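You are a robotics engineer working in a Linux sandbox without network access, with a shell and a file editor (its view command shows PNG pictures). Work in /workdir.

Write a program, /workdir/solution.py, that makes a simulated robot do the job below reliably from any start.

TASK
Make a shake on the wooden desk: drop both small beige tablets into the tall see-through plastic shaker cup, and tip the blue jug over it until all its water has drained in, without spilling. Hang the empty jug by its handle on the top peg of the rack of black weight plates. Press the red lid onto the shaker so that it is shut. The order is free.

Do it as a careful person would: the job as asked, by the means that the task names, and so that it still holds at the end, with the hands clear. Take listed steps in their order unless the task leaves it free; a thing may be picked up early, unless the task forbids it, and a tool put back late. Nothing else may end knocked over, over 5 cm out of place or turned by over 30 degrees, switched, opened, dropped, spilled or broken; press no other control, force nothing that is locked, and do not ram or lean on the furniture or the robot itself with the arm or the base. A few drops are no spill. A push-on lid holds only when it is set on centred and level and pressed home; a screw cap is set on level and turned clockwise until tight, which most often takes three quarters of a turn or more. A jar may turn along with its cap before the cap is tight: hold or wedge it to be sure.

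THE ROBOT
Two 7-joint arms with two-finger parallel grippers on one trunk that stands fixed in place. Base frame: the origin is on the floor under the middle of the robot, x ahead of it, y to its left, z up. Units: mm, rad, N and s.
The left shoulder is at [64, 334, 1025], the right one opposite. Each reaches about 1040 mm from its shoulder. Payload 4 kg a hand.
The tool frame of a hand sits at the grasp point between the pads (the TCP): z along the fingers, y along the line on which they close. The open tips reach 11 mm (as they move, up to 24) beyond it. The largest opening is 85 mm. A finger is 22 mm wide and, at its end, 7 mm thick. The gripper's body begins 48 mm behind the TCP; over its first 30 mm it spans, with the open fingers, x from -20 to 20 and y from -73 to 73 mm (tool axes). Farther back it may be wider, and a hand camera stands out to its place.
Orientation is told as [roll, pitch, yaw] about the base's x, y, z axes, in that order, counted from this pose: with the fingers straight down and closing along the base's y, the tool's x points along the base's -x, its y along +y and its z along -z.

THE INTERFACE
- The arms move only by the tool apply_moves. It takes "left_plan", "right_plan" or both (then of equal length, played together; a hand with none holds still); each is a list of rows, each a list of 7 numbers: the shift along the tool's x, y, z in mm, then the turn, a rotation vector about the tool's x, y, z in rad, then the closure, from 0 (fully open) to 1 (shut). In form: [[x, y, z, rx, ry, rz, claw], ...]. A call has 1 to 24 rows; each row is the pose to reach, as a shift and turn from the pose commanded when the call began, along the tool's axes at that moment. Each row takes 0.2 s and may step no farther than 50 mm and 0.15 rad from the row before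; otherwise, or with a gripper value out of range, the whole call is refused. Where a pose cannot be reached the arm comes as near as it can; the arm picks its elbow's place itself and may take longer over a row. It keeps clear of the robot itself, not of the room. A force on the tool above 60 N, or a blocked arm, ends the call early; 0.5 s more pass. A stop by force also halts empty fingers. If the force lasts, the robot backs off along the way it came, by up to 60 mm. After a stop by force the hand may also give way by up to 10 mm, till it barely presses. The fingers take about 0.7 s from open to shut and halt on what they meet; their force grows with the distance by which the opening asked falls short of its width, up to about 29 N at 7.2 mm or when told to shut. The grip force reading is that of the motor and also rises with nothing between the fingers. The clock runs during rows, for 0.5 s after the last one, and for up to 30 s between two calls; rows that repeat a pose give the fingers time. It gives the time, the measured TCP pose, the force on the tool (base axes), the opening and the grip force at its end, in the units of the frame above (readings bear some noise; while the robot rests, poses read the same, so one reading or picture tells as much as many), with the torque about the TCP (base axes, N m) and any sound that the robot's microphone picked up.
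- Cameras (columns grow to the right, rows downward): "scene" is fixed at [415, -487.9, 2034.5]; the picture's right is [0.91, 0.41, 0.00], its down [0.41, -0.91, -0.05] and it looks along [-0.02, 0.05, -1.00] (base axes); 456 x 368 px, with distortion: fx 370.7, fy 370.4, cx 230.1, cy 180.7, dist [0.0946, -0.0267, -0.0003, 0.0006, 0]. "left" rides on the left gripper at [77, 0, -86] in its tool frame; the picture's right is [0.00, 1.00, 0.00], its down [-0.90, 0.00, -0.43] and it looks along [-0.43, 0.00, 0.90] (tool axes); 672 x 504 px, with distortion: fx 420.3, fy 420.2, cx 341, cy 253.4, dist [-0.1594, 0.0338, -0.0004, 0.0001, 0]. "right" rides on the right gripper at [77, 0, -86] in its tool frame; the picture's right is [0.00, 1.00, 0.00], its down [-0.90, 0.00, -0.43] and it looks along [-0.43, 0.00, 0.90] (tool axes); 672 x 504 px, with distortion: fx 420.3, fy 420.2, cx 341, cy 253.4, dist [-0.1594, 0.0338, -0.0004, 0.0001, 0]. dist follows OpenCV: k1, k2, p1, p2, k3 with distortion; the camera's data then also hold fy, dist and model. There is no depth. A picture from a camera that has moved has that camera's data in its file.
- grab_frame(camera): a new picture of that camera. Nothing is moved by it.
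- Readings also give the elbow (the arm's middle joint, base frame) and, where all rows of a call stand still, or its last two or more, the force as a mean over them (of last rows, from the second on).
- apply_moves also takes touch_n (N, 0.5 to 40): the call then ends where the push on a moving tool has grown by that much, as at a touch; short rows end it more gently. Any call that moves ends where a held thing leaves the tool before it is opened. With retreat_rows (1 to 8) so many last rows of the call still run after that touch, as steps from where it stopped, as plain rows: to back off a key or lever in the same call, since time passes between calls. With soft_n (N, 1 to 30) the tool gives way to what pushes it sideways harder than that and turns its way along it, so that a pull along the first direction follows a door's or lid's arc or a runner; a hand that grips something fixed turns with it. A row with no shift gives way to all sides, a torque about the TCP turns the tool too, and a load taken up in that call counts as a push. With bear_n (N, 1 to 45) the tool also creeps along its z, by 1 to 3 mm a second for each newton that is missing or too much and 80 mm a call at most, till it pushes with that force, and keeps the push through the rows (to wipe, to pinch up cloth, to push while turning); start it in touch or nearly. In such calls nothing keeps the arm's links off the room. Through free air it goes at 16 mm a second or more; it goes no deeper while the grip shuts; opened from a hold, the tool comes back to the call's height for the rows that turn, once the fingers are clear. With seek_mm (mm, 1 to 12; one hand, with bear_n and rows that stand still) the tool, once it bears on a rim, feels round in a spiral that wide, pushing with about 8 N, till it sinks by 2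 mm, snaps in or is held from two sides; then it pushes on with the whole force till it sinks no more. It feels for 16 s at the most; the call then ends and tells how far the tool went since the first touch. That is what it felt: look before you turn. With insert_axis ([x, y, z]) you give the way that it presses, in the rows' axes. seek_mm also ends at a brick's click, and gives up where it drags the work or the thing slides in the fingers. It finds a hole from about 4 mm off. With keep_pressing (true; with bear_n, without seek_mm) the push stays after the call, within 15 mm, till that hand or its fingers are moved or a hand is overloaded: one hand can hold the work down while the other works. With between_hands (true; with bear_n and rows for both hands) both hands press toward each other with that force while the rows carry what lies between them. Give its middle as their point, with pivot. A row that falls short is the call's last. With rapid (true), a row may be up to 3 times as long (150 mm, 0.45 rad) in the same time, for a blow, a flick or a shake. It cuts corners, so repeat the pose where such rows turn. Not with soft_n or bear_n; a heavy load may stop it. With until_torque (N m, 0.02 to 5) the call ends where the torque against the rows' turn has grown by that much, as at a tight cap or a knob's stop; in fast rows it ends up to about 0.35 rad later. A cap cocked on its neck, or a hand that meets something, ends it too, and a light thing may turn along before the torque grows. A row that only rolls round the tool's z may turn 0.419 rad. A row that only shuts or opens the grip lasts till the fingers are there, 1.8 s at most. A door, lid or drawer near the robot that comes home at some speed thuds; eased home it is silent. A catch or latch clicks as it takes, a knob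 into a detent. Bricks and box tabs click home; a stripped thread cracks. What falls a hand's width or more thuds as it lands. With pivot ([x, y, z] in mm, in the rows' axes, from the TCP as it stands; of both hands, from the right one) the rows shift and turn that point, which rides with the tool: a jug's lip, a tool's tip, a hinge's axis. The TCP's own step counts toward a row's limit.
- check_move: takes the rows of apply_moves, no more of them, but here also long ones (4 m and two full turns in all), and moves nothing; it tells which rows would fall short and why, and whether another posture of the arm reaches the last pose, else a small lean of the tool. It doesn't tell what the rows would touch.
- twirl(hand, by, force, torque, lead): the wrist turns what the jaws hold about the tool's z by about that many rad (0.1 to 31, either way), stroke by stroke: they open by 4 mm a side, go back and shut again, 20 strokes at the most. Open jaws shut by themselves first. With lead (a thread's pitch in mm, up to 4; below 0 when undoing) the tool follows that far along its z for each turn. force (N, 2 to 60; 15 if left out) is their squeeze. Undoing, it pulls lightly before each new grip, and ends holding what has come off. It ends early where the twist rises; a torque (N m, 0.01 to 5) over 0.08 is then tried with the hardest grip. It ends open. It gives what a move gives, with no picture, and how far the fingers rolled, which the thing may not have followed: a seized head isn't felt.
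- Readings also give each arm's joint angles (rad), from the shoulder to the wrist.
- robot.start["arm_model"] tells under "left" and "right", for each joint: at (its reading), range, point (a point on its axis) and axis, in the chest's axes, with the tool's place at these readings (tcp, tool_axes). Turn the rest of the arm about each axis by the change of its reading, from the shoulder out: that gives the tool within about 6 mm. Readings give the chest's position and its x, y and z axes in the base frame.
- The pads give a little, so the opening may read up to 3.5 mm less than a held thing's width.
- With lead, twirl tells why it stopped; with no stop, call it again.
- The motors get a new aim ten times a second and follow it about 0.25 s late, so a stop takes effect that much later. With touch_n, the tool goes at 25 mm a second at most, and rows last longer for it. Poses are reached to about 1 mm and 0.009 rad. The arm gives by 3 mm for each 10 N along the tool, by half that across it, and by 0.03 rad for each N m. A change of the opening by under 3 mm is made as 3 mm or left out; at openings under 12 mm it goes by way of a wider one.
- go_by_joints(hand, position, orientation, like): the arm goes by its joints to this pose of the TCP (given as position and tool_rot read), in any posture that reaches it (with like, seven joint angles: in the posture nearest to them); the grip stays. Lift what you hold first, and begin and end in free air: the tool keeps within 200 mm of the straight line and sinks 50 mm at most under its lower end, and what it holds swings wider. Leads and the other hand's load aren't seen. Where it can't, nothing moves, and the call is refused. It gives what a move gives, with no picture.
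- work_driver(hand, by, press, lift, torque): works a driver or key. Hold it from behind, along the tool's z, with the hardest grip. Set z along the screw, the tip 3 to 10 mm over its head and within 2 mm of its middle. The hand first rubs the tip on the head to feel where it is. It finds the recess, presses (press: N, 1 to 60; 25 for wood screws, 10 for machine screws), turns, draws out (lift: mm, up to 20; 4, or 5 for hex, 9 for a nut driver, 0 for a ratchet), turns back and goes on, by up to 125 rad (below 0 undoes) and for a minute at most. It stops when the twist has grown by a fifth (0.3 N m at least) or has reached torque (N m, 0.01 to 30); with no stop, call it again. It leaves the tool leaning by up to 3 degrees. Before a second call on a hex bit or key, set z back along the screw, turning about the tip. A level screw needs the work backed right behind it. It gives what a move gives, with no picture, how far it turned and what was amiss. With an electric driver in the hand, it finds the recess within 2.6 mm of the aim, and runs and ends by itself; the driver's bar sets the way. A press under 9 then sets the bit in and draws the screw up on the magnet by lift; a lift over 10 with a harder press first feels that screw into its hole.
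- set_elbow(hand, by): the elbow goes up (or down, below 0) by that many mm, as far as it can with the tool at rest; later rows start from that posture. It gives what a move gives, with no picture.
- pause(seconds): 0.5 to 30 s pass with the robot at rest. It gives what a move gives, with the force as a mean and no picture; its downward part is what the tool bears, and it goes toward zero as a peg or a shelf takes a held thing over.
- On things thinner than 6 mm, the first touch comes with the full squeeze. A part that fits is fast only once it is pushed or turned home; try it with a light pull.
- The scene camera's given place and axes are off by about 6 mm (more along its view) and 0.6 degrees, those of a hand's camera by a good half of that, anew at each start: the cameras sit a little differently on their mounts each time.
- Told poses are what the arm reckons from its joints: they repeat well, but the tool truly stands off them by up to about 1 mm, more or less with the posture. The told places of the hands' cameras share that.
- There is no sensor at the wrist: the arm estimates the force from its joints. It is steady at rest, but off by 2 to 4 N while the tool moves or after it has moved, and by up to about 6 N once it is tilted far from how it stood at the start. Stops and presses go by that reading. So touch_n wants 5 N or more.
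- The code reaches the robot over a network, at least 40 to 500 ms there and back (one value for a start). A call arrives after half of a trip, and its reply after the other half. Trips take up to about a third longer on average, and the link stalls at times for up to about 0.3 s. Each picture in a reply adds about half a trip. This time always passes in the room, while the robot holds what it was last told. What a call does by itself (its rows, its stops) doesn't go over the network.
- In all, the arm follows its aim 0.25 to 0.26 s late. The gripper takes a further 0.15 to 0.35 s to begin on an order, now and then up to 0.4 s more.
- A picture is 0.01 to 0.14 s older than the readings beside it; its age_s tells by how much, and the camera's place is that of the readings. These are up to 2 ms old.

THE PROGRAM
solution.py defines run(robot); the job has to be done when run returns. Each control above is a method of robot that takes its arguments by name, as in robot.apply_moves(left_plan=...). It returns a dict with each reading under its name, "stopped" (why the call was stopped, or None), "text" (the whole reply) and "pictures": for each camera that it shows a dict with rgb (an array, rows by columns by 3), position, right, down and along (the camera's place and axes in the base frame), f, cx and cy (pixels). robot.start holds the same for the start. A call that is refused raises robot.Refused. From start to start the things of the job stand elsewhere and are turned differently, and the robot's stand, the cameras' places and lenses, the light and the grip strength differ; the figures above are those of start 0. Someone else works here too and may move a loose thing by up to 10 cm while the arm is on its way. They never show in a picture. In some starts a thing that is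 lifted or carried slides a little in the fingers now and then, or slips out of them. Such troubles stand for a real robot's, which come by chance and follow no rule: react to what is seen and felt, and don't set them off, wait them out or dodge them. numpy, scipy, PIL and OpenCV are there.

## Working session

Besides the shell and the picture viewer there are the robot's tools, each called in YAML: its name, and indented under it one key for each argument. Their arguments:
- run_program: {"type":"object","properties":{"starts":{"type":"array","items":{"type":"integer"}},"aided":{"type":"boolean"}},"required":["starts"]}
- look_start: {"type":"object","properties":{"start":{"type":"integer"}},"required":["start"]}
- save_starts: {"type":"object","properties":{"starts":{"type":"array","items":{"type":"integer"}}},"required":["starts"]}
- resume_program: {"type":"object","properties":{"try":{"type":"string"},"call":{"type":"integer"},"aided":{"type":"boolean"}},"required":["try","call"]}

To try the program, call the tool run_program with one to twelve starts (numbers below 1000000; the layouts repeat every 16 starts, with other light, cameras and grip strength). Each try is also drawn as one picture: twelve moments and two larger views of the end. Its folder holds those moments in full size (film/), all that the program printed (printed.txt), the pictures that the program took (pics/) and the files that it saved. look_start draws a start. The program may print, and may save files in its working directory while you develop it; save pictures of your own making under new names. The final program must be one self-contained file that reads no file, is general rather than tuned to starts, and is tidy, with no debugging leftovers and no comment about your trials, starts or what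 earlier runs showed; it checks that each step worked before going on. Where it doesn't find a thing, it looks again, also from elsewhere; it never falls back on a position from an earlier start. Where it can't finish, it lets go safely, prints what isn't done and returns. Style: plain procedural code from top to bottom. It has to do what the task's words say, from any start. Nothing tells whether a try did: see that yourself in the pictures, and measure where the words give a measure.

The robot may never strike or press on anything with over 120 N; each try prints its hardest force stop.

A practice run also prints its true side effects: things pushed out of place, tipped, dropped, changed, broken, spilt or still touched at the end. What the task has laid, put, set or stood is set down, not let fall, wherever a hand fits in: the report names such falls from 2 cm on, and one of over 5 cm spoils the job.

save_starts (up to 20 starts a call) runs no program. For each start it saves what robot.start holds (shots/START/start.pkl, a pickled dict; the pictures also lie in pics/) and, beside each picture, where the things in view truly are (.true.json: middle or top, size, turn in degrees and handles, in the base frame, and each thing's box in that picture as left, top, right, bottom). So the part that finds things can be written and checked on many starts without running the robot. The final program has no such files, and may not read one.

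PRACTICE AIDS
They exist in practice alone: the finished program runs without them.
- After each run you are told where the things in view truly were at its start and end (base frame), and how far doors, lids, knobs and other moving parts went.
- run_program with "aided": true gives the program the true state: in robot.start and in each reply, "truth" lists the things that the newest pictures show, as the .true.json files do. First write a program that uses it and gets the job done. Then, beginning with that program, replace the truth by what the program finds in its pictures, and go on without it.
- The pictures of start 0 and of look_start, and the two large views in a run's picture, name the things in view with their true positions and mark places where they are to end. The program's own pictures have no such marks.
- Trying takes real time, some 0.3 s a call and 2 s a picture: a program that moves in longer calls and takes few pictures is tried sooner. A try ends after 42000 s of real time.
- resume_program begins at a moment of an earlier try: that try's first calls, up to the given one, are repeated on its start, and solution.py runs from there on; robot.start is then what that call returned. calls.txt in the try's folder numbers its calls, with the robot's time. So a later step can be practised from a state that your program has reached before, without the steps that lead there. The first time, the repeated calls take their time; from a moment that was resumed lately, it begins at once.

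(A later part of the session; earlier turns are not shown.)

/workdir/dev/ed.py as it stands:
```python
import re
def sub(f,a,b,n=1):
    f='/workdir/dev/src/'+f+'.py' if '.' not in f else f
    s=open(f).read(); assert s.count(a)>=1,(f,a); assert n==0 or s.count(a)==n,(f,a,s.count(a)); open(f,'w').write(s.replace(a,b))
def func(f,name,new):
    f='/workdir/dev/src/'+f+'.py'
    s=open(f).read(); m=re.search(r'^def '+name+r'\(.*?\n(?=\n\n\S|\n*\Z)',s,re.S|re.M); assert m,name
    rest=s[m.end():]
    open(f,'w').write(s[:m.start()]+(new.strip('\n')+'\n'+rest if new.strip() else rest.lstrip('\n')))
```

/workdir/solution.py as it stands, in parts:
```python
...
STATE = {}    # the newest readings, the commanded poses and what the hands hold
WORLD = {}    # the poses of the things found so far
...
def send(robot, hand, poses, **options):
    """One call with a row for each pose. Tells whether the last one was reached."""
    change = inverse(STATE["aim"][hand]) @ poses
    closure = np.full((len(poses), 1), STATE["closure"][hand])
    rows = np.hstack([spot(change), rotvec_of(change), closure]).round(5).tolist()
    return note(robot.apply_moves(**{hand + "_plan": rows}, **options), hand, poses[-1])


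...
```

```bash
cd /workdir; cat dev/src/i_steps.py; cat dev/hooks.py
```

```text
# ---------------------------------------------------------------- taking up and setting down

def holds(hand, name):
    return abs(opening_now(hand) - WIDTHS[kind_of(name)][0]) < 7 and STATE["reading"][hand + "_grip_force"] > 0.7


def close_on(robot, hand, name, grip):
    """From the last look to the grip. Where that fails, the hand comes back open."""
    (_, opening, squeeze), target = WIDTHS[kind_of(name)], WORLD[name] @ grip
    STATE["closure"][hand] = 1 - opening / 85
    move(robot, hand, [target @ BACK_OFF], 10)
    for back in (35, 0):
        if not (glide(robot, hand, [target @ shift(0, 0, -back)], 8, touch_n=8) and in_place(look(robot, hand), name)):
            break
    else:
        fingers(robot, hand, squeeze)
        if holds(hand, name):
            STATE["held"][hand], STATE["first grip"] = (name, grip), grip
            STATE["standing"].remove(name)
            return True
        fingers(robot, hand, opening)
    move(robot, hand, [target @ BACK_OFF], 10)
    return False


def take(robot, name, plans_for):
    """Go to a thing, look at it from close by and grip it. Where it is not as it was, plan anew."""
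    for _ in range(5):
        search(robot, [name, "cup"])
        plan, planned = first_of(plans_for(), f"take the {name}"), WORLD[name]
        hand = plan["hand"]
        begin(robot, plan)
        seen = name in refresh(look(robot, hand))
        if seen and apart(planned, WORLD[name]) < 12 and abs(wrap(heading(planned) - heading(WORLD[name]))) < 0.15:
            if close_on(robot, hand, name, plan["grip"]):
                return plan
            seen = name in refresh(look(robot, hand))
        withdraw(robot, hand)
        if not seen:
            del WORLD[name]
        STATE["doubt"] += 0.7
    raise Trouble(f"the {name} could not be gripped")


def let_go(robot, hand):
    name, grip = STATE["held"].pop(hand)
    WORLD[name] = tool_now(hand) @ inverse(grip)
    fingers(robot, hand, WIDTHS[kind_of(name)][1])


def set_down(robot, hand, place):
    """Lower the load from just over a place until the desk bears it, and leave it there."""
    name, grip = STATE["held"][hand]
    for height in (35, 20):
        move(robot, hand, [raised(place, height) @ grip], 10, 0.05)
        if name not in TABLETS:
            grip = measure_grip(look(robot, hand))
    if glide(robot, hand, [raised(place, 6) @ grip], 4, touch_n=7):
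        glide(robot, hand, [raised(place, -8) @ grip], 1.2, touch_n=6)
    if spot(tool_now(hand) @ inverse(grip))[2] > DESK_HEIGHT + 9:
        move(robot, hand, [raised(place, 35) @ grip], 10, 0.05)
        raise Trouble(f"something lies where the {name} was to stand")
    let_go(robot, hand)
    STATE["standing"].add(name)
    WORLD[name] = place
    move(robot, hand, [STATE["aim"][hand] @ BACK_OFF], 10)
    refresh(look(robot, hand))


def put_down(robot, hand, places, costs):
    name, grip = STATE["held"][hand]
    plan = bring(robot, hand, *standing_way(name, grip, places), costs, f"set the {name} down")
    set_down(robot, hand, places[plan["index"]])


def carry_jug(robot, plan, count):
    """Lift the jug that was just gripped, see how it hangs, and follow so many keys of the plan."""
    hand, keys = plan["hand"], plan["way"][2:] @ inverse(plan["grip"])
    move(robot, hand, [raised(STATE["aim"][hand], 20)], 6)
    move(robot, hand, keys[:count] @ firm_grip(look(robot, hand)), *GENTLY)
    return keys


def take_jug(robot, plans_for, stand_plans):
    """Take up the jug for its next step. Where it stands badly for that, it is first stood otherwise."""
    for _ in range(4):
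        search(robot, ["jug", "cup"])
        if plans_for():
            break
        stands = free_places("jug")
        costs = rated_stands(stands, stand_plans)
        plan = take(robot, "jug", lambda: shift_plans(stands, costs))
        set_down(robot, plan["hand"], carry_jug(robot, plan, 4)[4])
    return take(robot, "jug", plans_for)


def sight_cup(robot, hand):
    """See the shaker past the load, if need be from farther back. Tells how far it was moved."""
    planned = WORLD["cup"]
    if "cup" in refresh(look(robot, hand)):
        return apart(planned, WORLD["cup"])
    withdraw(robot, hand)
    if "cup" in refresh(look(robot, hand)):
        return np.inf
    STATE["missed"].add("cup")
    raise Trouble("the shaker is not where it was")


def over_cup(robot, hand, way_for, aim):
    """Bring the load over the shaker, as that stands now. Returns the rest of the way."""
    for _ in range(4):
        planned = WORLD["cup"]
        plan = bring(robot, hand, *way_for(), aim)
        if sight_cup(robot, hand) < 12:
            return dict(plan, way=shift(*(spot(WORLD["cup"]) - spot(planned))) @ plan["way"])
        STATE["doubt"] += 0.7
    raise Trouble("the shaker does not stay in place")


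# ---------------------------------------------------------------- the steps of the job

def drop_tablet(robot, name):
    def mind_tablet():
        if not holds(hand, name):
            raise Trouble("it slipped out of the fingers")

    plan = take(robot, name, lambda: tablet_plans(name))
    hand = plan["hand"]
    move(robot, hand, [STATE["aim"][hand] @ BACK_OFF], 15)
    mind_tablet()
    above, over = over_cup(robot, hand, lambda: drop_way(plan["grip"]), "the shaker")["way"]
    move(robot, hand, [above, over], 10, touch_n=8)
    mind_tablet()
    let_go(robot, hand)
    del WORLD[name]
    move(robot, hand, [above], 15)
    STATE["standing"].add(name)
    if name in refresh(look(robot, hand)):
        raise Trouble("it lies beside the shaker")
    STATE["standing"].remove(name)
    return True


def tilt_of(hand):
    return np.arccos(min((tool_now(hand) @ inverse(STATE["held"][hand][1]))[2, 2], 1)) / DEG


def tip(robot, hand, bearing):
    """Tip the jug stage by stage, each time minding how it now sits in the fingers, and right it again.
    Returns the tilt at which it was left to drain."""
    less = np.array([0, 4, 8, 12])
    try:
        for stage in POUR_STAGES[1:, 0]:
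            view, planned = look(robot, hand), WORLD["cup"]
            grip = firm_grip(view)
            if stage < 40 and "cup" in refresh(view) and apart(planned, WORLD["cup"]) > 10:
                raise Trouble("the shaker was moved")
            goals = pouring(bearing, stage - less) @ grip
            for plan in best_ways([goals], [laden("jug", "cup")], grip, 3.0 * less, [hand], True):
                move(robot, hand, plan["way"], 10, 0.035)
        robot.pause(seconds=2.5)
        measure_grip(look(robot, hand))
        return tilt_of(hand)
    finally:
        if holds(hand, "jug"):
            tilts = [tilt for tilt in POUR_STAGES[::-1, 0] if tilt < tilt_of(hand) - 3] or [0]
            glide(robot, hand, raised(pouring(bearing, np.array(tilts)), 10) @ STATE["held"][hand][1], *GENTLY)


def pour(robot):
    plan = take_jug(robot, lambda: pour_plans(WORLD["jug"][None], WIDEST_SWING),
                    lambda stands: pour_plans(stands, 0.5, 60))
    hand = plan["hand"]
    bearing = heading(carry_jug(robot, plan, 3)[2])
    for _ in range(3):
        if sight_cup(robot, hand) < 12:
            break
        grip, swing = STATE["held"][hand][1], np.arange(-180, 181, 15) * DEG
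        jug = STATE["aim"][hand] @ inverse(grip)
        way = first_of(best_ways(*pour_way(jug, grip, swing), grip, 0.0, [hand], True), "the shaker")["way"]
        move(robot, hand, way[:3], *GENTLY)
        bearing = heading(way[2] @ inverse(grip))
    else:
        raise Trouble("the shaker does not stay in place")
    if tip(robot, hand, bearing) < DRAINING_TILT:
        raise Trouble("the jug could not be tipped far enough")
    grip = measure_grip(look(robot, hand))
    STATE["done"].add("pour")
    stands = free_places("jug")
    reached = best_ways(*standing_way("jug", grip, stands), grip, 0.0, [hand], wanted=len(stands))
    stands = stands[[plan["index"] for plan in reached]]
    put_down(robot, hand, stands, rated_stands(stands, lambda stands: hang_plans(stands, 100)))
    return True


def thread(robot, hand, attitude, depth):
    """Slide the handle over the peg and lower it till the peg bears it. Where it meets something on
    the way, or nothing below, it is drawn off again."""
    for distance in (-25, -15):
        view = look(robot, hand)
        grip = firm_grip(view)
        rack, share = fit(view, "peg", WORLD["rack"], (3, 1.5, 1.5, 0, 0, 0), covers=past_load(view)["covers"])
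        if share > 0.45:
            WORLD["rack"] = rack
        move(robot, hand, [hanging(*attitude, distance) @ grip], 8, 0.05)
    hung = hanging(*attitude, depth) @ grip
    if glide(robot, hand, [hung], 4, touch_n=7):
        if not glide(robot, hand, [raised(hung, -16)], 0.8, touch_n=5) and holds(hand, "jug"):
            return True
        glide(robot, hand, [hung], 4)
    glide(robot, hand, [hanging(*attitude, -45) @ grip], 6)
    return False


def hang(robot):
    plan = take_jug(robot, lambda: hang_plans(WORLD["jug"][None]), lambda stands: hang_plans(stands, 100))
    hand = plan["hand"]
    carry_jug(robot, plan, 1)
    choices, costs = hang_choices()
    plan = bring(robot, hand, *hang_way(STATE["held"][hand][1], choices), costs, "the peg")
    *attitude, depth = choices[plan["index"]]
    if not any(thread(robot, hand, attitude, depth) for _ in range(3)):
        raise Trouble("the handle did not go onto the peg")
    let_go(robot, hand)
    move(robot, hand, [STATE["aim"][hand] @ BACK_OFF], 8)
    jug, share = fit(look(robot, hand), "jug", WORLD["jug"], (4, 4, 4, 4, 10, 4), (30, 15, 6, 3))
    along, *across = carried(inverse(WORLD["rack"]) @ jug, [JUG_HOLE])[0]
    return share > 0.3 and along > 0 and np.hypot(*across) < 20


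def press_lid(robot, hand):
    """Set the lid on centred and level, and press it. Where it does not snap home, it is lifted off."""
    grip, angles = measure_grip(look(robot, hand)), np.arange(0, 360, 15) * DEG
    plan = over_cup(robot, hand, lambda: (*closing_way(grip, angles), 0.0), "the shaker")
    seat = raised(WORLD["cup"], CUP_HEIGHT) @ turn("z", angles[plan["index"]])
    for height in (30, 10):
        grip = measure_grip(look(robot, hand))
        move(robot, hand, [raised(seat, height) @ grip], 8, 0.04)
    STATE["heard"] = ""
    if not glide(robot, hand, [raised(seat, -8) @ grip], 1.0, touch_n=6):
        down = -STATE["aim"][hand][2, :3]
        send(robot, hand, np.array([STATE["aim"][hand]] * 15), bear_n=45, insert_axis=down.tolist())
    if "snap" in STATE["heard"]:
        return True
    glide(robot, hand, [raised(seat, 60) @ grip], 6)
    return False


def close_shaker(robot):
    hand = take(robot, "lid", lid_plans)["hand"]
    move(robot, hand, [raised(STATE["aim"][hand], 80)], 15)
    if not any(press_lid(robot, hand) for _ in range(3)):
        raise Trouble("the lid did not snap home")
    let_go(robot, hand)
    glide(robot, hand, [raised(STATE["aim"][hand], 70)], 10)
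    return fit(look(robot, hand), "lid", raised(WORLD["cup"], CUP_HEIGHT), (4, 4, 2, 0, 0, 0), (20, 8, 3))[1] > 0.3


def recover(robot):
    """After a mishap: note what was lost, set down what is still held, and draw the hands back."""
    for hand in HANDS:
        for _ in range(3):
            name, grip = STATE["held"].get(hand, (None, None))
            if name and not holds(hand, name):
                let_go(robot, hand)
                STATE["standing"].add(name)
                STATE["missed"].add(name)
            elif name:
                load = STATE["aim"][hand] @ inverse(grip)
                places = np.array([on_desk(WORLD[name]), *free_places(name)])
                try:
                    put_down(robot, hand, places, apart(places, load) / 100 + np.abs(wrap(heading(places) - heading(load))))
                except Trouble as trouble:
                    print(trouble)
                    STATE["doubt"] += 2
                    withdraw(robot, hand)
        if not resting(hand):
            withdraw(robot, hand)
    while STATE["missed"]:
        del WORLD[STATE["missed"].pop()]


def find_rack_closely(robot, views):
    """A close view that shows the plates on the top peg."""
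    for distance in (260, 330, 290, 400):
        guess = WORLD["rack"] = find_rack(views)
        views = views + [look_at(robot, carried(guess, [(70, 0, 0)])[0], distance, 50, views[3:], heading(guess) + np.pi)]
        WORLD["rack"], share = fit(views[-1], "plates", guess, (15, 15, 0, 0, 0, 0), (35, 15, 6, 3), placed(guess, PEG))
        if share > 0.4:
            return views[-1]
    raise Trouble("cannot find the rack")


def survey(robot):
    """Find the desk, the rack and the things of the job."""
    pictures = robot.start["pictures"]
    views = [view_of(pictures["scene"])] + [taken(hand, pictures[hand]) for hand in HANDS]
    WORLD["desk"] = find_desk(views)
    rack_view, near = find_rack_closely(robot, views), [look_at_desk(robot, -200, -100)]
    for x in (-480, -100, -350):
        near = [corrected(view) for view in near + [look_at_desk(robot, x, -100, near[1:])]]
        before, WORLD["desk"] = WORLD["desk"], find_desk(near)
        if apart(before, WORLD["desk"]) < 60:
            break
    else:
        raise Trouble("cannot find the desk's corner")
    guess = shift(*spot(WORLD["rack"])) @ turn("z", heading(WORLD["desk"]))
    WORLD["rack"] = fit(corrected(rack_view), "plates", guess, (6, 6, 0, 0, 0, 0), covers=placed(guess, PEG))[0]
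    for view in near:
        refresh(view)
    try:
        search(robot, STATE["standing"], near)
    except Trouble as trouble:
        print(trouble)


def prepare(robot):
    learn_arms(robot.start)
    WORLD.clear()
    STATE.clear()
    STATE.update(reading=robot.start, heard="", held={}, done=set(), missed=set(), doubt=0.0,
                 standing={"cup", "jug", "lid", *TABLETS}, chance=np.random.default_rng(0))
    STATE["aim"] = {hand: tool_now(hand) for hand in HANDS}
    STATE["mount"] = {hand: inverse(tool_now(hand)) @ view_of(robot.start["pictures"][hand])["pose"] for hand in HANDS}
    STATE["closure"] = {hand: 0.0 for hand in HANDS}
    STATE["offset"] = {hand: (0.35, np.zeros(3)) for hand in HANDS}


def attempt(robot, name, step, *arguments):
    """Carry out a step that is still to do. After a mishap it is tried again, a few times."""
    for tries in range(6):
        if name in STATE["done"] or STATE["held"]:
            return
        STATE["doubt"] = max(tries - 1, 0)
        try:
            if step(robot, *arguments):
                STATE["done"].add(name)
            return
        except Trouble as trouble:
            print(f"{name}: {trouble}")
            recover(robot)


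def make_shake(robot):
    """A tablet that the jug keeps the hand from is left till the jug is gone."""
    survey(robot)
    for name in TABLETS:
        if name in WORLD and "cup" in WORLD and tablet_plans(name):
            attempt(robot, name, drop_tablet, name)
    attempt(robot, "pour", pour)
    if "pour" in STATE["done"]:
        attempt(robot, "hang", hang)
    for name in TABLETS:
        attempt(robot, name, drop_tablet, name)
    if STATE["done"] >= {"pour", *TABLETS}:
        attempt(robot, "lid", close_shaker)
    for hand in HANDS:
        rest(robot, hand)


def run(robot):
    prepare(robot)
    try:
        make_shake(robot)
    except (Trouble, robot.Refused) as trouble:
        print(trouble)
        recover(robot)
    for name, words in JOB.items():
        if name not in STATE["done"]:
            print(f"not done: {words}")


# ======== development hooks (not part of the program)
import pickle,time,re,traceback
np.set_printoptions(precision=1,suppress=True,linewidth=220)
SNAP={}
class Abort(BaseException): pass
class Spy:
    def __init__(s,r): s.r=r; s.n=0; s.start=r.start; s.Refused=r.Refused; s.last=[]; s.t=0; s.see(r.start)
    def see(s,g):
        if g.get('truth'): s.last=g['truth']
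    def __getattr__(s,k):
        def f(**a):
            s.n+=1
            if s.t>800: raise Abort()
            try: g=getattr(s.r,k)(**a)
            except s.Refused as e:
                print(f'#{s.n} {k} REFUSED {e}'); raise
            s.see(g); s.t=g.get('time_s',s.t)
            h=a.get('hand') or ('left' if 'left_plan' in a else 'right' if 'right_plan' in a else None)
            heard=' '.join(l.strip() for l in g['text'].split('\n') if 'heard' in l)
            if k=='apply_moves' or g.get('stopped') or heard:
                h=h or 'right'; q=np.array(g[h+'_joint angles'])
                print(f"#{s.n} {s.t:.1f} {k[:5]} {h[0]} rows{len(a.get(h+'_plan',[]))} {'touch' if 'touch_n' in a else 'bear' if 'bear_n' in a else ''} desk{carried(inverse(WORLD['desk']),[g[h+'_position']])[0]} op{g[h+'_opening']}/{g[h+'_grip_force']} F{np.array(g[h+'_force'])} slack{joint_slack(h,q):.2f}",(g.get('stopped') or '')[:110],heard)
            return g
        return f
SPY=[None]
def truth_poses():
    W={'tablet':[]}
    for t in SPY[0].last:
        if 'centre' not in t: continue
        if t['name']=='shaker cup': W['cup']=t
        if t['name']=='milk jug': W['jug']=t
        if t['name']=='shaker lid': W['lid']=t
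        if t['name']=='whey tablet': W['tablet'].append(t)
    return W
def hook(n,after=None,before=None):
    f=globals()[n]
    def g(*a,**k):
        b=before(*a,**k) if before else None
        r=f(*a,**k)
        if after: after(r,b,*a,**k)
        return r
    globals()[n]=g
def _look(v,b,robot,cam):
    SNAP[SPY[0].n]=dict(cam=cam,world=dict(WORLD),held=dict(STATE['held']),standing=set(STATE['standing']),done=set(STATE['done']),pose=v['pose'],tool=v.get('tool'),covers=v['covers'],offset=dict(STATE['offset']),opening=opening_now(cam),truth=truth_poses(),aim=dict(STATE['aim']),closure=dict(STATE['closure']),mount=STATE['mount'])
    pickle.dump(SNAP,open('snap.pkl','wb'))
    T=truth_poses(); n=STATE['held'].get(cam,[0])[0]; j=T.get(n) if n in('jug','lid') else None
    print(f'#{SPY[0].n} look {cam}','%.2f'%STATE['offset'][cam][0],STATE['offset'][cam][1],(n,j['centre'],j['yaw'],j['tilt']) if j else '')
def _refresh(r,old,v):
    T=truth_poses(); o=[]
    for n in sorted(r):
        p=WORLD[n]; e=''
        if n in('cup','lid') and n in T: e=spot(p)[:2]-T[n]['centre'][:2]
        if n=='jug' and n in T: e=np.append(carried(p,[(18.5,0,0)])[0,:2]-T[n]['centre'][:2],wrap(heading(p)-T[n]['yaw']*DEG)/DEG)
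        if n in TABLETS and T['tablet']: e=min((spot(p)[:2]-t['centre'][:2] for t in T['tablet']),key=np.linalg.norm)
        m=apart(p,old[n]) if n in old else -1
        o.append(f"{n} {spot(inverse(WORLD['desk'])@p)[:2]} {'err'+str(e) if len(e) else ''} {'MOVED' if m>14 else 'moved'}{m:.1f}")
    print('    seen:',' | '.join(o),'  scores',SC); SC.clear()
SC=[]
def _sure(r,b,found,least): SC.append(round(float(max([s for s,_ in found],default=0)),2))
def _grip(g,old,v):
    d=inverse(g)@old; print('    grip change',spot(d),rotvec_of(d)/DEG,'tilt %.1f'%tilt_of(v['hand']),FS); FS.clear()
FS=[]; INP=[0]
def _fit(r,b,view,kind,guess,*a,**k):
    if 'pivot' in k: FS.append(round(float(r[1]),2))
    elif traceback.extract_stack()[-3].name in('in_place','thread','hang','close_shaker','survey','find_rack_closely'): print('      fit',kind,'%.2f'%r[1],spot(inverse(guess)@r[0]),rotvec_of(inverse(guess)@r[0])/DEG)
def desc(g):
    z=-g[:3,2]; return '%d/%d'%(round(np.arctan2(g[0,1],-g[1,1])/DEG+180)%360,round(np.arccos(min(z[2],1))/DEG))
hook('look',_look); hook('refresh',_refresh,lambda v:dict(WORLD)); hook('measure_grip',_grip,lambda v:STATE['held'][v['hand']][1]); hook('fit',_fit); hook('surest',_sure)
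hook('begin',None,lambda robot,p:print('  begin',p['hand'],desc(p['grip']),'cost %.1f'%p['cost']))
hook('bring',lambda p,b,*a:print('  brought',a[-1],'cost %.1f'%p['cost'],p['index']))
for _n in ('survey','drop_tablet','pour','hang','close_shaker','recover','set_down','tip','take','withdraw','thread','press_lid'):
    hook(_n,None,lambda *a,_n=_n:print('=====' if _n in('survey','drop_tablet','pour','hang','close_shaker','recover') else '  --',_n,[x for x in a if isinstance(x,str)],'t=%.0f'%SPY[0].t))
_run=run
def run(robot):
    SPY[0]=Spy(robot); SNAP.clear(); t=time.process_time()
    try: _run(SPY[0])
    except BaseException: print(traceback.format_exc())
    print('END',sorted(STATE['done']),'t=%.0f'%SPY[0].t,'calls',SPY[0].n,'pics',len(SNAP),'cpu %.0f'%(time.process_time()-t))
```

```bash
cd /workdir; cat dev/src/g_look.py dev/src/h_ways.py; cat runs/013_start2/printed.txt | tail -40
```

```text
# ---------------------------------------------------------------- looking

def corrected(view):
    """A hand camera's view, from where that camera is now known to sit."""
    return dict(view, pose=shift(*(view["tool"][:3, :3] @ STATE["offset"][view["hand"]][1])) @ view["told"])


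def taken(hand, picture):
    """A hand camera's view. Each one with open fingers may tell better where that camera really sits."""
    view, opening = view_of(picture), opening_now(hand)
    tool = view["pose"] @ inverse(STATE["mount"][hand])
    view.update(hand=hand, told=view["pose"], tool=tool, covers=placed(tool, pad_pieces(opening) + link_pieces(opening)))
    if opening > 84:
        STATE["offset"][hand] = max(STATE["offset"][hand], camera_offset(view), key=lambda pair: pair[0])
    return corrected(view)


def look(robot, hand):
    return taken(hand, robot.grab_frame(camera=hand)["pictures"][hand])


def look_at(robot, target, distance, steep=15, unlike=(), toward=None):
    """Take a hand's camera to where it has a free view of a point, and return that view."""
    side, zenith, roll, far = grid(np.arange(0, 360, 20) * DEG, np.arange(5, 90, 15) * DEG, np.arange(4) * np.pi / 2,
                                   distance * np.array([1, 1.2]))
    cameras = shift(*target) @ leaning(side, zenith) @ shift(0, 0, -far) @ turn("z", roll) @ turn("y", 18 * DEG)
    sight = spot(cameras)[:, None] + np.linspace(0, 0.7, 8)[:, None] * (target - spot(cameras))[:, None]
    costs = ((zenith / DEG - steep) / 20) ** 2 + 3 * (far / distance - 1) + 0.5 * np.abs(np.sin(roll))
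    costs += penalty(gap(sight, np.zeros(8), solids(["peg", "unknown"])), 5, 30)
    for view in unlike:
        costs += penalty(apart(cameras, view["pose"]), 0, 0.5 * distance)
    if toward is not None:
        costs += (wrap(side - toward) / (40 * DEG)) ** 2
    plan = first_of(best_ways([cameras @ shift(*-CAMERA_PLACE)], [leg()], costs=costs), "look round")
    begin(robot, plan)
    return look(robot, plan["hand"])


def look_at_desk(robot, x, y, unlike=()):
    return look_at(robot, carried(WORLD["desk"], [(x, y, 50)])[0], 370, unlike=unlike)


def past_load(view):
    """The view with what its own hand holds counted among the covers."""
    if view["hand"] not in STATE["held"]:
        return view
    name, grip = STATE["held"][view["hand"]]
    return dict(view, covers=view["covers"] + placed(view["tool"] @ inverse(grip), LOOKS[kind_of(name)][0]))


def on_desk(pose):
    """A pose set upright on the desk's top."""
    return shift(pose[..., 0, 3], pose[..., 1, 3], DESK_HEIGHT) @ turn("z", heading(pose))


def refresh(view):
    """Note where the things that stand on the desk are now. Returns the names of those in this view."""
    view, found = past_load(view), {}
    for name, finder in (("cup", find_cup), ("jug", find_jug), ("lid", find_lid)):
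        pose = finder(view) if name in STATE["standing"] else None
        if pose is not None:
            WORLD[name] = found[name] = on_desk(pose)
    names = [name for name in TABLETS if name in STATE["standing"]]
    poses = find_tablets(view) if names else []
    poses = [pose for pose in poses if "cup" not in WORLD or apart(pose, WORLD["cup"]) > 42]
    pairs = [(apart(pose, WORLD[name]) if name in WORLD else 40 + i, i, name)
             for i, pose in enumerate(poses) for name in names]
    used = set()
    for distance, i, name in sorted(pairs):
        if distance < 130 and i not in used and name not in found:
            WORLD[name] = found[name] = poses[i]
            used.add(i)
    return set(found)


def search(robot, names, views=()):
    """Look over the desk, each time from a new place, until these things are found."""
    views = list(views)
    for x, y in ((-480, -110), (-200, -100), (-350, -110), (-600, -190), (-100, -100), (-450, -100), (-280, -100)):
        if any(name not in WORLD for name in names):
            views.append(look_at_desk(robot, x, y, views))
            refresh(views[-1])
    missing = [name for name in names if name not in WORLD]
    if missing:
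        raise Trouble(f"cannot find: {', '.join(missing)}")


def in_place(view, name):
    """Whether a thing that the hand is about to grip still stands where it did."""
    pose, share = fit(view, kind_of(name), WORLD[name], (2, 2, 1.5, 0, 0, 3))
    return share > 0.3 and apart(pose, WORLD[name]) < 5


def measure_grip(view):
    """Tell from the hand's own view how its load sits in the fingers, where it may have slid or swung."""
    name, grip = STATE["held"][view["hand"]]
    tool = view["tool"]
    pose, share = fit(view, name, tool @ inverse(grip), (2, 0.7, 2, 1, 2, 1), (8, 4, 3, 3), pivot=tool)
    for swing in (0, 15, -15, 30, -30) if share < 0.6 else ():
        guess = tool @ turn("y", swing * DEG) @ inverse(grip)
        other, better = fit(view, name, guess, (5, 0.7, 5, 1.5, 12, 1.5), (40, 25, 12, 6, 3, 3), pivot=tool)
        if better - 0.1 - abs(swing) / 300 > share:
            pose, share = other, better - 0.1 - abs(swing) / 300
    if share < 0.3:
        raise Trouble(f"the {name} does not sit in the fingers as it should")
    STATE["held"][view["hand"]] = name, inverse(pose) @ tool
    return STATE["held"][view["hand"]][1]


def firm_grip(view):
    """The grip on the jug, which holds it against swinging only as long as it has not slid."""
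    grip = measure_grip(view)
    change = inverse(STATE["first grip"]) @ grip
    if np.linalg.norm(spot(change)) > 6.5 or np.linalg.norm(rotvec_of(change)) > 10 * DEG:
        raise Trouble("the jug has slid in the fingers")
    return grip


# ---------------------------------------------------------------- the ways of each step

BACK_OFF = shift(0, 0, -85)
# For each kind of thing: its width in the fingers, their opening on the way to it, and the opening to ask
# for a grip. The tablets are soft and bear only a light one.
WIDTHS = {"jug": (61, 85, 0), "lid": (31, 52, 0), "tablet": (30, 50, 27.3)}
# The jug's tilt, its lip's distance from the shaker's axis, and the lip's height over the rim.
POUR_STAGES = np.array([(0, 65, 112), (12, 32, 96), (25, 15, 75), (38, 12, 62), (49, 12, 45), (60, 12, 30),
                        (75, 12, 20), (95, 10, 15), (110, 8, 14), (122, 6, 14)])
DRAINING_TILT = 108
WIDEST_SWING = 240 * DEG
HANG_TILT = 64 * DEG


def jug_grips(sides, leans):
    """Grips round the jug's neck, with the pads on its rim and its shoulder, and their costs. The wrist
    leans toward a side, counted from the handle."""
    side, lean = grid(sides, leans)
    usable = (lean <= 45) | (np.abs(side) > 90)
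    height = np.interp(np.abs(lean), [0, 15, 30, 45, 60], [83.7, 84.6, 87.0, 86.1, 81.8])
    grips = shift(0, 0, height) @ leaning(side * DEG, lean * DEG) @ shift(0, 0, -2)
    costs = 0.8 * (np.sin(side * DEG) / np.sin(40 * DEG)) ** 2 + (lean / 60) ** 2
    return grips[usable], costs[usable]


ASKEW = np.arange(-40, 41, 20)
POUR_GRIPS = jug_grips(ASKEW, [15, 30, 45])
HANG_GRIPS = jug_grips(180 + ASKEW, [-15, 0, 15, 30, 45, 60])
CARRY_GRIPS = jug_grips(np.concatenate([ASKEW, 180 + ASKEW]), [0, 15, 30, 45, 60])


def low_grips(floor, leans):
    """Grips from all sides on something round, with the fingertips just over a floor."""
    side, lean = grid(np.arange(0, 360, 15) * DEG, np.array(leans) * DEG)
    height = floor + 11 * (np.cos(lean) + np.sin(lean)) - 1.4 * np.sin(2 * lean)
    return shift(0, 0, height) @ leaning(side, lean) @ shift(0, 0, -12), lean


def pick_way(name, poses, grips):
    """From the pose where the camera has a last look to the grip."""
    return ([poses @ grips @ BACK_OFF, poses @ grips],
            [leg(85, without=[name]), leg(WIDTHS[kind_of(name)][1], without=[name], touching=["desk"])])


def laden(name, *touching):
    return leg(WIDTHS[kind_of(name)][0], name, touching=touching)


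def level(pose):
    """A pose set upright."""
    return shift(*np.moveaxis(spot(pose), -1, 0)) @ turn("z", heading(pose))


def carry_keys(start, swing, goal, height):
    """The upright jug's poses: up or down to a height over the desk, then to above the goal while it
    turns by a swing."""
    first, last = (level(raised(pose, DESK_HEIGHT + height - spot(pose)[..., 2])) for pose in (start, goal))
    halfway = shift(*np.moveaxis((spot(first) + spot(last)) / 2, -1, 0)) @ turn("z", heading(start) + swing / 2)
    return [first, halfway, last]


def pouring(bearing, tilt):
    """The jug's pose over the shaker, with its handle toward a bearing."""
    out, height = (np.interp(tilt, POUR_STAGES[:, 0], POUR_STAGES[:, k]) for k in (1, 2))
    return (shift(*spot(WORLD["cup"])) @ turn("z", bearing) @ shift(out, 0, CUP_HEIGHT + height)
            @ turn("y", -tilt * DEG) @ shift(*-JUG_LIP))


def pour_way(jug, grips, swing):
    """From the upright jug to the end of pouring."""
    keys = [pouring(heading(jug) + swing, tilt) for tilt in POUR_STAGES[:, 0]]
    keys = carry_keys(jug, swing, keys[0], CUP_HEIGHT + 12) + keys[1:]
    legs = [laden("jug", "desk", "cup", *TABLETS)] + [laden("jug", "cup")] * (len(keys) - 1)
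    return [key @ grips for key in keys], legs


def pour_plans(jugs, widest, wanted=1):
    """Ways to take up the jug from one of these poses and empty it, with a swing between the two."""
    grips, costs = POUR_GRIPS
    g, bearing = grid(range(len(grips)), np.arange(0, 360, 15) * DEG)
    tipping = best_ways([pouring(bearing, tilt) @ grips[g] for tilt in POUR_STAGES[:, 0]],
                        [laden("jug", "cup")] * len(POUR_STAGES), grips[g], costs[g], wanted=200 // len(jugs) + 10)
    tipping = least_costs(tipping, range(len(g)), len(g))
    j, t, extra = grid(range(len(jugs)), np.flatnonzero(np.isfinite(np.minimum(*tipping.values()))), [-1, 0, 1])
    swing = wrap(bearing[t] - heading(jugs[j])) + 2 * np.pi * extra
    j, t, swing = (values[np.abs(swing) <= widest] for values in (j, t, swing))
    (pick, pick_legs), (pour, legs) = pick_way("jug", jugs[j], grips[g[t]]), pour_way(jugs[j], grips[g[t]], swing)
    plans = best_ways(pick + pour, pick_legs + legs, grips[g[t]],
                      {hand: costs[g[t]] + 0.3 * tipping[hand][t] for hand in HANDS}, wanted=wanted)
    return [dict(plan, stand=j[plan["index"]]) for plan in plans]


def hanging(side, tilt, skew, depth):
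    """The jug's pose with its handle's hole on the peg's axis and its mouth to one side."""
    return (WORLD["rack"] @ shift(depth, 0, 0) @ turn("z", side * np.pi / 2 + skew) @ turn("y", -tilt)
            @ shift(*-JUG_HOLE))


def hang_choices():
    side, tilt, skew, depth = grid([-1, 1], HANG_TILT + np.array([-12, 0, 12]) * DEG, np.array([-10, 0, 10]) * DEG, [28, 42])
    return np.stack([side, tilt, skew, depth], 1), np.abs(tilt - HANG_TILT) * 4 + np.abs(skew) * 8 + (depth < 30)


def hang_way(grips, choices):
    """Onto the peg, and the open hand's way back from the hanging jug."""
    side, tilt, skew, depth = choices.T
    hung = hanging(side, tilt, skew, depth) @ grips
    way = [hanging(side, tilt, skew, -45) @ grips, hung, raised(hung, -5), raised(hung, -5) @ BACK_OFF]
    return way, [laden("jug"), laden("jug", "peg"), laden("jug", "peg"), leg(85, without=["jug"])]


def hang_plans(jugs, wanted=1):
    """Ways to take up the jug from one of these poses with a grip by which it can be hung up. The
    camera is then on the handle's side, and sees both the handle and the peg."""
    grips, costs = HANG_GRIPS
    if "hang costs" not in STATE:
        choices, choice_costs = hang_choices()
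        g, c = grid(range(len(grips)), range(len(choices)))
        plans = best_ways(*hang_way(grips[g], choices[c]), grips[g], costs[g] + choice_costs[c], wanted=300)
        STATE["hang costs"] = least_costs(plans, g, len(grips))
    j, g = grid(range(len(jugs)), range(len(grips)))
    way, legs = pick_way("jug", jugs[j], grips[g])
    plans = best_ways(way + [raised(way[1], 60)], legs + [laden("jug", "desk", *TABLETS)], grips[g],
                      {hand: STATE["hang costs"][hand][g] for hand in HANDS}, wanted=wanted)
    return [dict(plan, stand=j[plan["index"]]) for plan in plans]


def free_places(name):
    """Poses on the desk where a thing has room."""
    x, y, angle = grid(np.arange(-600, -120, 40), np.arange(-55, -240, -35), np.arange(0, 360, 20) * DEG)
    poses, balls = WORLD["desk"] @ shift(x, y, 0) @ turn("z", angle), LOAD_BALLS[kind_of(name)]
    return poses[gap(carried(poses, balls[:, :3]), balls[:, 3], solids([name, "desk"])) > 22]


def rated_stands(stands, plans_for):
    """The cost of the jug's next step from each pose on the desk. Where that step is not possible, a pose
    counts as a poor stop on the way to the best one."""
    plans = plans_for(stands) if len(stands) else []
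    best = stands[plans[0]["stand"]] if plans else WORLD["cup"]
    costs = 20 + 3 * np.abs(wrap(heading(stands) - heading(best))) + apart(stands, best) / 100
    for plan in reversed(plans):
        costs[plan["stand"]] = plan["cost"]
    return costs


def standing_way(name, grips, places):
    """Down onto the desk, and the open hand's way back."""
    down = places @ grips
    return ([raised(down, 35), down, down @ BACK_OFF],
            [laden(name), laden(name, "desk"), leg(WIDTHS[kind_of(name)][1], without=[name], touching=["desk"])])


def shift_plans(stands, stand_costs):
    """Ways to take up the jug and carry it, upright, to a better stand."""
    jug, (grips, costs) = WORLD["jug"], CARRY_GRIPS
    picks = least_costs(best_ways(*pick_way("jug", jug, grips), grips, costs, wanted=20), range(len(grips)), len(grips))
    for most in (40, 200, len(stands)):
        g, height, s, extra = grid(np.flatnonzero(np.isfinite(np.minimum(*picks.values()))), [35, CUP_HEIGHT + 25],
                                   np.argsort(stand_costs)[:most], [-1, 0, 1])
        swing = wrap(heading(stands[s]) - heading(jug)) + 2 * np.pi * extra
        g, height, s, swing = (values[np.abs(swing) <= WIDEST_SWING] for values in (g, height, s, swing))
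        (pick, pick_legs), (down, down_legs) = pick_way("jug", jug, grips[g]), standing_way("jug", grips[g], stands[s])
        way = pick + [key @ grips[g] for key in carry_keys(jug, swing, stands[s], height)] + down
        legs = pick_legs + [laden("jug", "desk", "cup", *TABLETS), laden("jug"), laden("jug")] + down_legs
        plans = best_ways(way, legs, grips[g], {hand: 0.5 * picks[hand][g] + stand_costs[s] + height / 100 for hand in HANDS})
        if plans:
            break
    return plans


def drop_way(grip):
    """A tablet's way down to just over the shaker's mouth, in any pose of the hand."""
    side, lean, height = grid(np.arange(0, 360, 15) * DEG, np.arange(0, 61, 15) * DEG, [14, 24, 34])
    middle = carried(inverse(grip), [(0, 0, TABLET_HEIGHT / 2)])[0]
    over = shift(*spot(WORLD["cup"])) @ shift(0, 0, CUP_HEIGHT + height) @ leaning(side, lean) @ shift(*-middle)
    return [raised(over, 45), over], [leg(50), leg(50)], lean ** 2 + height / 20


def tablet_plans(name):
    grips, lean = low_grips(2.5, [0, 15, 30, 45, 60])
    way, legs, costs = drop_way(grips[0])
    drops = least_costs(best_ways(way, legs, costs=costs), np.zeros(len(costs), int), 1)
    way, legs = pick_way(name, WORLD[name], grips)
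    return best_ways(way + [raised(way[0], 40)], legs + [laden(name)], grips,
                     {hand: lean ** 2 + drops[hand] for hand in HANDS})


def closing_way(grips, angle):
    """The lid's way from where the camera sees the whole rim past it down onto the shaker, and the open
    hand's way back."""
    seated = raised(WORLD["cup"], CUP_HEIGHT) @ turn("z", angle) @ grips
    way = [raised(seated, -38) @ shift(-51, 0, -118), raised(seated, 30), raised(seated, -8), raised(seated, 50)]
    return way, [laden("lid"), laden("lid"), leg(31, without=["lid", "cup"]), leg(52, without=["lid", "cup"])]


def lid_plans():
    leans = [0, 12, 25, 40]
    grips, lean = low_grips(LID_HEIGHT + 1.5, leans)
    group = np.arange(len(grips)) % len(leans)
    closing = least_costs(best_ways(*closing_way(grips, 0), grips, 8 * lean, wanted=len(grips)), group, len(leans))
    way, legs = pick_way("lid", WORLD["lid"], grips)
    return best_ways(way + [raised(way[1], 80)], legs + [laden("lid", "desk", *TABLETS)], grips,
                     {hand: closing[hand][group] for hand in HANDS})


#58 look right 0.84 [ 0.7 -1.8  1.8] ('lid', [241.0, -708.0, 975.0], 14.0, 1)
    grip change [ 0.1 -0.   0.1] [-0.1 -0.1 -0. ] tilt 0.4 [0.86]
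#59 112.3 apply r rows6  desk[-535.9  -69.4  197. ] op31.6/33.8 F[ 0.7 -1.9  2.3] slack0.50  
#60 116.3 apply r rows22 touch desk[-535.8  -69.2  187.7] op31.6/33.7 F[ 1.  -1.5  1.9] slack0.51 stopped in row 17 (right hand): the force on the tool changed by as much as was asked; the commanded pose now  
#61 119.9 apply r rows15 bear desk[-535.6  -69.4  187.4] op31.6/33.4 F[-1.9  7.4 44.2] slack0.51  
#62 look right 0.84 [ 0.7 -1.8  1.8] ('lid', [241.0, -708.0, 946.0], 14.0, 0)
{'name': 'shaker cup', 'centre': [242.0, -712.0, 855.0], 'size': [76.0, 74.0, 150.0], 'yaw': 167.0, 'tilt': 0, 'foot_top_z': [780.0, 930.0]}
#63 120.9 apply r rows1  desk[-535.6  -69.6  187.4] op31.6/33.8 F[-1.4  5.8 38.3] slack0.51  
#64 121.7 apply r rows1  desk[-535.6  -69.7  187.4] op31.6/33.4 F[-1.   4.9 34.2] slack0.51  
#65 122.5 apply r rows1  desk[-535.7  -69.9  187.5] op31.6/34.1 F[-0.8  3.7 28.4] slack0.52  
#66 125.8 apply r rows13  desk[-535.8  -68.7  230.7] op31.6/33.7 F[-0.1  1.3  0.2] slack0.48  
OFF 2.5
#67 127.9 apply r rows7  desk[-498.1 -111.3  265.5] op31.6/33.4 F[-0.2  1.2  0.5] slack0.47  
  brought the shaker cost 0.1 1
#68 look right 0.84 [ 0.7 -1.8  1.8] ('lid', [279.0, -750.0, 1024.0], 14.0, 1)
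    seen: cup [-534.8  -73.2] err[-0.8 -0.2] moved1.0 | jug [-349.3  -23.8] err[-0.7  0.8  0.6] moved0.3 | tablet 2 [-427.6  -28.9] err[-1.6  0.1] moved1.0   scores [1.47, 0.72]
#69 look right 0.84 [ 0.7 -1.8  1.8] ('lid', [279.0, -750.0, 1024.0], 14.0, 1)
    grip change [-0.1  0.  -0.1] [0.1 0.2 0. ] tilt 0.6 [0.9]
#70 132.3 apply r rows13  desk[-535.1  -71.4  215.9] op31.6/33.6 F[-0.5 -0.3  2.3] slack0.51  
#71 look right 0.84 [ 0.7 -1.8  1.8] ('lid', [242.0, -710.0, 975.0], 14.0, 1)
    grip change [ 0.1 -0.   0.1] [-0.1 -0.1  0.1] tilt 0.5 [0.79]
#72 134.3 apply r rows6  desk[-535.1  -71.7  195.7] op31.6/33.4 F[-0.9 -0.1  1.5] slack0.53  
#73 137.4 apply r rows21 touch desk[-535.1  -72.1  190.2] op31.6/34.0 F[-0.5  0.2  2. ] slack0.53 stopped in row 12 (right hand): the force on the tool changed by as much as was asked; the commanded pose now  
#74 141.0 apply r rows15 bear desk[-535.1  -71.6  188.5] op31.6/33.6 F[-2.   7.3 45. ] slack0.53  heard: snap
#75 look right 0.84 [ 0.7 -1.8  1.8] ('lid', [242.0, -711.0, 947.0], 14.0, 0)
{'name': 'shaker cup', 'centre': [242.0, -711.0, 855.0], 'size': [76.0, 74.0, 150.0], 'yaw': 167.0, 'tilt': 0, 'foot_top_z': [780.0, 930.0]}
#76 143.5 apply r rows2  desk[-534.8  -71.7  188.5] op52.4/0.1 F[-0.3  0.3  1.9] slack0.53  
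#77 144.9 apply r rows1  desk[-535.2  -72.8  181.5] op65.2/8.3 F[-1.3  1.6 24.3] slack0.54  
#78 146.4 apply r rows1  desk[-535.3  -74.8  185.7] op51.9/0.0 F[ 0.4 -0.8  1.7] slack0.53 stopped in row 1 (right hand): the held thing left the tool; the commanded pose is now the measured one 
#79 147.2 apply r rows1  desk[-535.3  -74.6  190.6] op51.9/0.1 F[-0.2 -0.2  0.5] slack0.53  
#80 148.1 apply r rows1  desk[-535.3  -74.4  194.5] op51.9/0.0 F[-0.7 -0.3 -0.4] slack0.53  
#81 150.7 apply r rows10  desk[-535.9  -74.3  264.2] op51.9/0.1 F[-0.5 -1.2  0.6] slack0.48  
#82 look right 0.84 [ 0.7 -1.8  1.8] 
0.9552238805970149 {'tablet': [{'name': 'whey tablet', 'centre': [351.0, -668.0, 788.0], 'size': [30.0, 30.0, 16.0], 'yaw': 46.0, 'tilt': 0, 'foot_top_z': [780.0, 796.0]}, {'name': 'whey tablet', 'centre': [625.0, -737.0, 788.0], 'size': [30.0, 30.0, 16.0], 'yaw': -77.0, 'tilt': 0, 'foot_top_z': [780.0, 796.0]}], 'jug': {'name': 'milk jug', 'centre': [427.0, -682.0, 830.0], 'size': [115.0, 75.0, 100.0], 'yaw': -95.0, 'tilt': 0, 'foot_top_z': [780.0, 880.0], 'handles': [[422.0, -735.0, 844.0]]}, 'cup': {'name': 'shaker cup', 'centre': [243.0, -710.0, 855.0], 'size': [76.0, 74.0, 150.0], 'yaw': 167.0, 'tilt': 0, 'foot_top_z': [780.0, 930.0]}, 'lid': {'name': 'shaker lid', 'centre': [243.0, -710.0, 947.0], 'size': [80.0, 80.0, 32.0], 'yaw': 14.0, 'tilt': 0, 'foot_top_z': [931.0, 963.0]}}
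not done: dropping the first tablet in
not done: dropping the second tablet in
not done: pouring the water in
not done: hanging the jug up
not done: pressing the lid on
END [] t=151 calls 82 pics 25 cpu 10
```

```bash
cd /workdir; ls runs/013_start2; tail -12 runs/013_start2/calls.txt | cut -c1-400; cat dev/lidtest.py; grep -n "bear" runs/013_start2/printed.txt
```

```text
calls.txt
film
film.png
pics
printed.txt
snap.pkl
solution.py
71 132.4 s grab_frame
72 134.3 s apply_moves
73 137.4 s apply_moves
74 141.0 s apply_moves
75 141.1 s grab_frame
76 143.5 s apply_moves
77 144.9 s apply_moves
78 146.4 s apply_moves
79 147.2 s apply_moves
80 148.1 s apply_moves
81 150.7 s apply_moves
82 150.8 s grab_frame
def make_shake(robot):
    survey(robot)
    hand = take(robot, "lid", lid_plans)["hand"]
    move(robot, hand, [raised(STATE["aim"][hand], 80)], 15)
    grip, angles = measure_grip(look(robot, hand)), np.arange(0, 360, 15) * DEG
    for off in (9,6,4,2.5,0):
        print('OFF',off)
        plan = over_cup(robot, hand, lambda: (*closing_way(grip, angles), 0.0), "the shaker")
        seat = raised(WORLD["cup"], CUP_HEIGHT) @ turn("z", angles[plan["index"]]) @ shift(0,off,0)
        for height in (30, 10):
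            grip = measure_grip(look(robot, hand))
            move(robot, hand, [raised(seat, height) @ grip], 8, 0.04)
        STATE["heard"] = ""
        glide(robot, hand, [raised(seat, -8) @ grip], 1.0, touch_n=6)
        send(robot, hand, np.array([STATE["aim"][hand]] * 15), bear_n=45)
        look(robot,hand); print(truth_poses().get('cup'))
        if 'snap' in STATE['heard']:
            let_go(robot,hand)
            for k in range(4): send(robot,hand,raised(STATE['aim'][hand],4)[None])
            glide(robot, hand, [raised(STATE["aim"][hand], 70)], 10)
            print(fit(look(robot, hand), "lid", raised(WORLD["cup"], CUP_HEIGHT), (4, 4, 2, 0, 0, 0), (20, 8, 3))[1], truth_poses())
            return
        for k in range(3): send(robot,hand,raised(STATE['aim'][hand],3)[None])
        glide(robot, hand, [raised(seat, 60) @ grip], 6)
42:#35 76.5 apply r rows15 bear desk[-538.7  -61.9  187.3] op31.6/33.9 F[-2.1  7.6 44.7] slack0.47  
61:#48 98.2 apply r rows15 bear desk[-536.8  -66.9  187.4] op31.6/34.0 F[-2.   9.  46.7] slack0.49  
80:#61 119.9 apply r rows15 bear desk[-535.6  -69.4  187.4] op31.6/33.4 F[-1.9  7.4 44.2] slack0.51  
99:#74 141.0 apply r rows15 bear desk[-535.1  -71.6  188.5] op31.6/33.6 F[-2.   7.3 45. ] slack0.53  heard: snap
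```

```bash
cd /workdir; python3 - <<'E'
exec(open('/workdir/dev/ed.py').read())
sub('i_steps','''        down = -STATE["aim"][hand][2, :3]
        send(robot, hand, np.array([STATE["aim"][hand]] * 15), bear_n=45, insert_axis=down.tolist())
''','''        down = -STATE["aim"][hand][2, :3]
        for force, rows in ((45, 12), (2, 10)):
            send(robot, hand, np.array([STATE["aim"][hand]] * rows), bear_n=force, insert_axis=down.tolist())
''')
sub('i_steps','''"""Set the lid on centred and level, and press it. Where it does not snap home, it is lifted off."""''','''"""Set the lid on centred and level, press it and ease off. Where it has not snapped home, it is lifted off."""''')
sub('i_steps','''        del WORLD[STATE["missed"].pop()]''','''        WORLD.pop(STATE["missed"].pop(), None)''')
E
cat dev/src/*.py dev/hooks.py > solution.py; python3 -m pyflakes solution.py 2>&1 | head
```

```text
python3.13: No module named pyflakes
```

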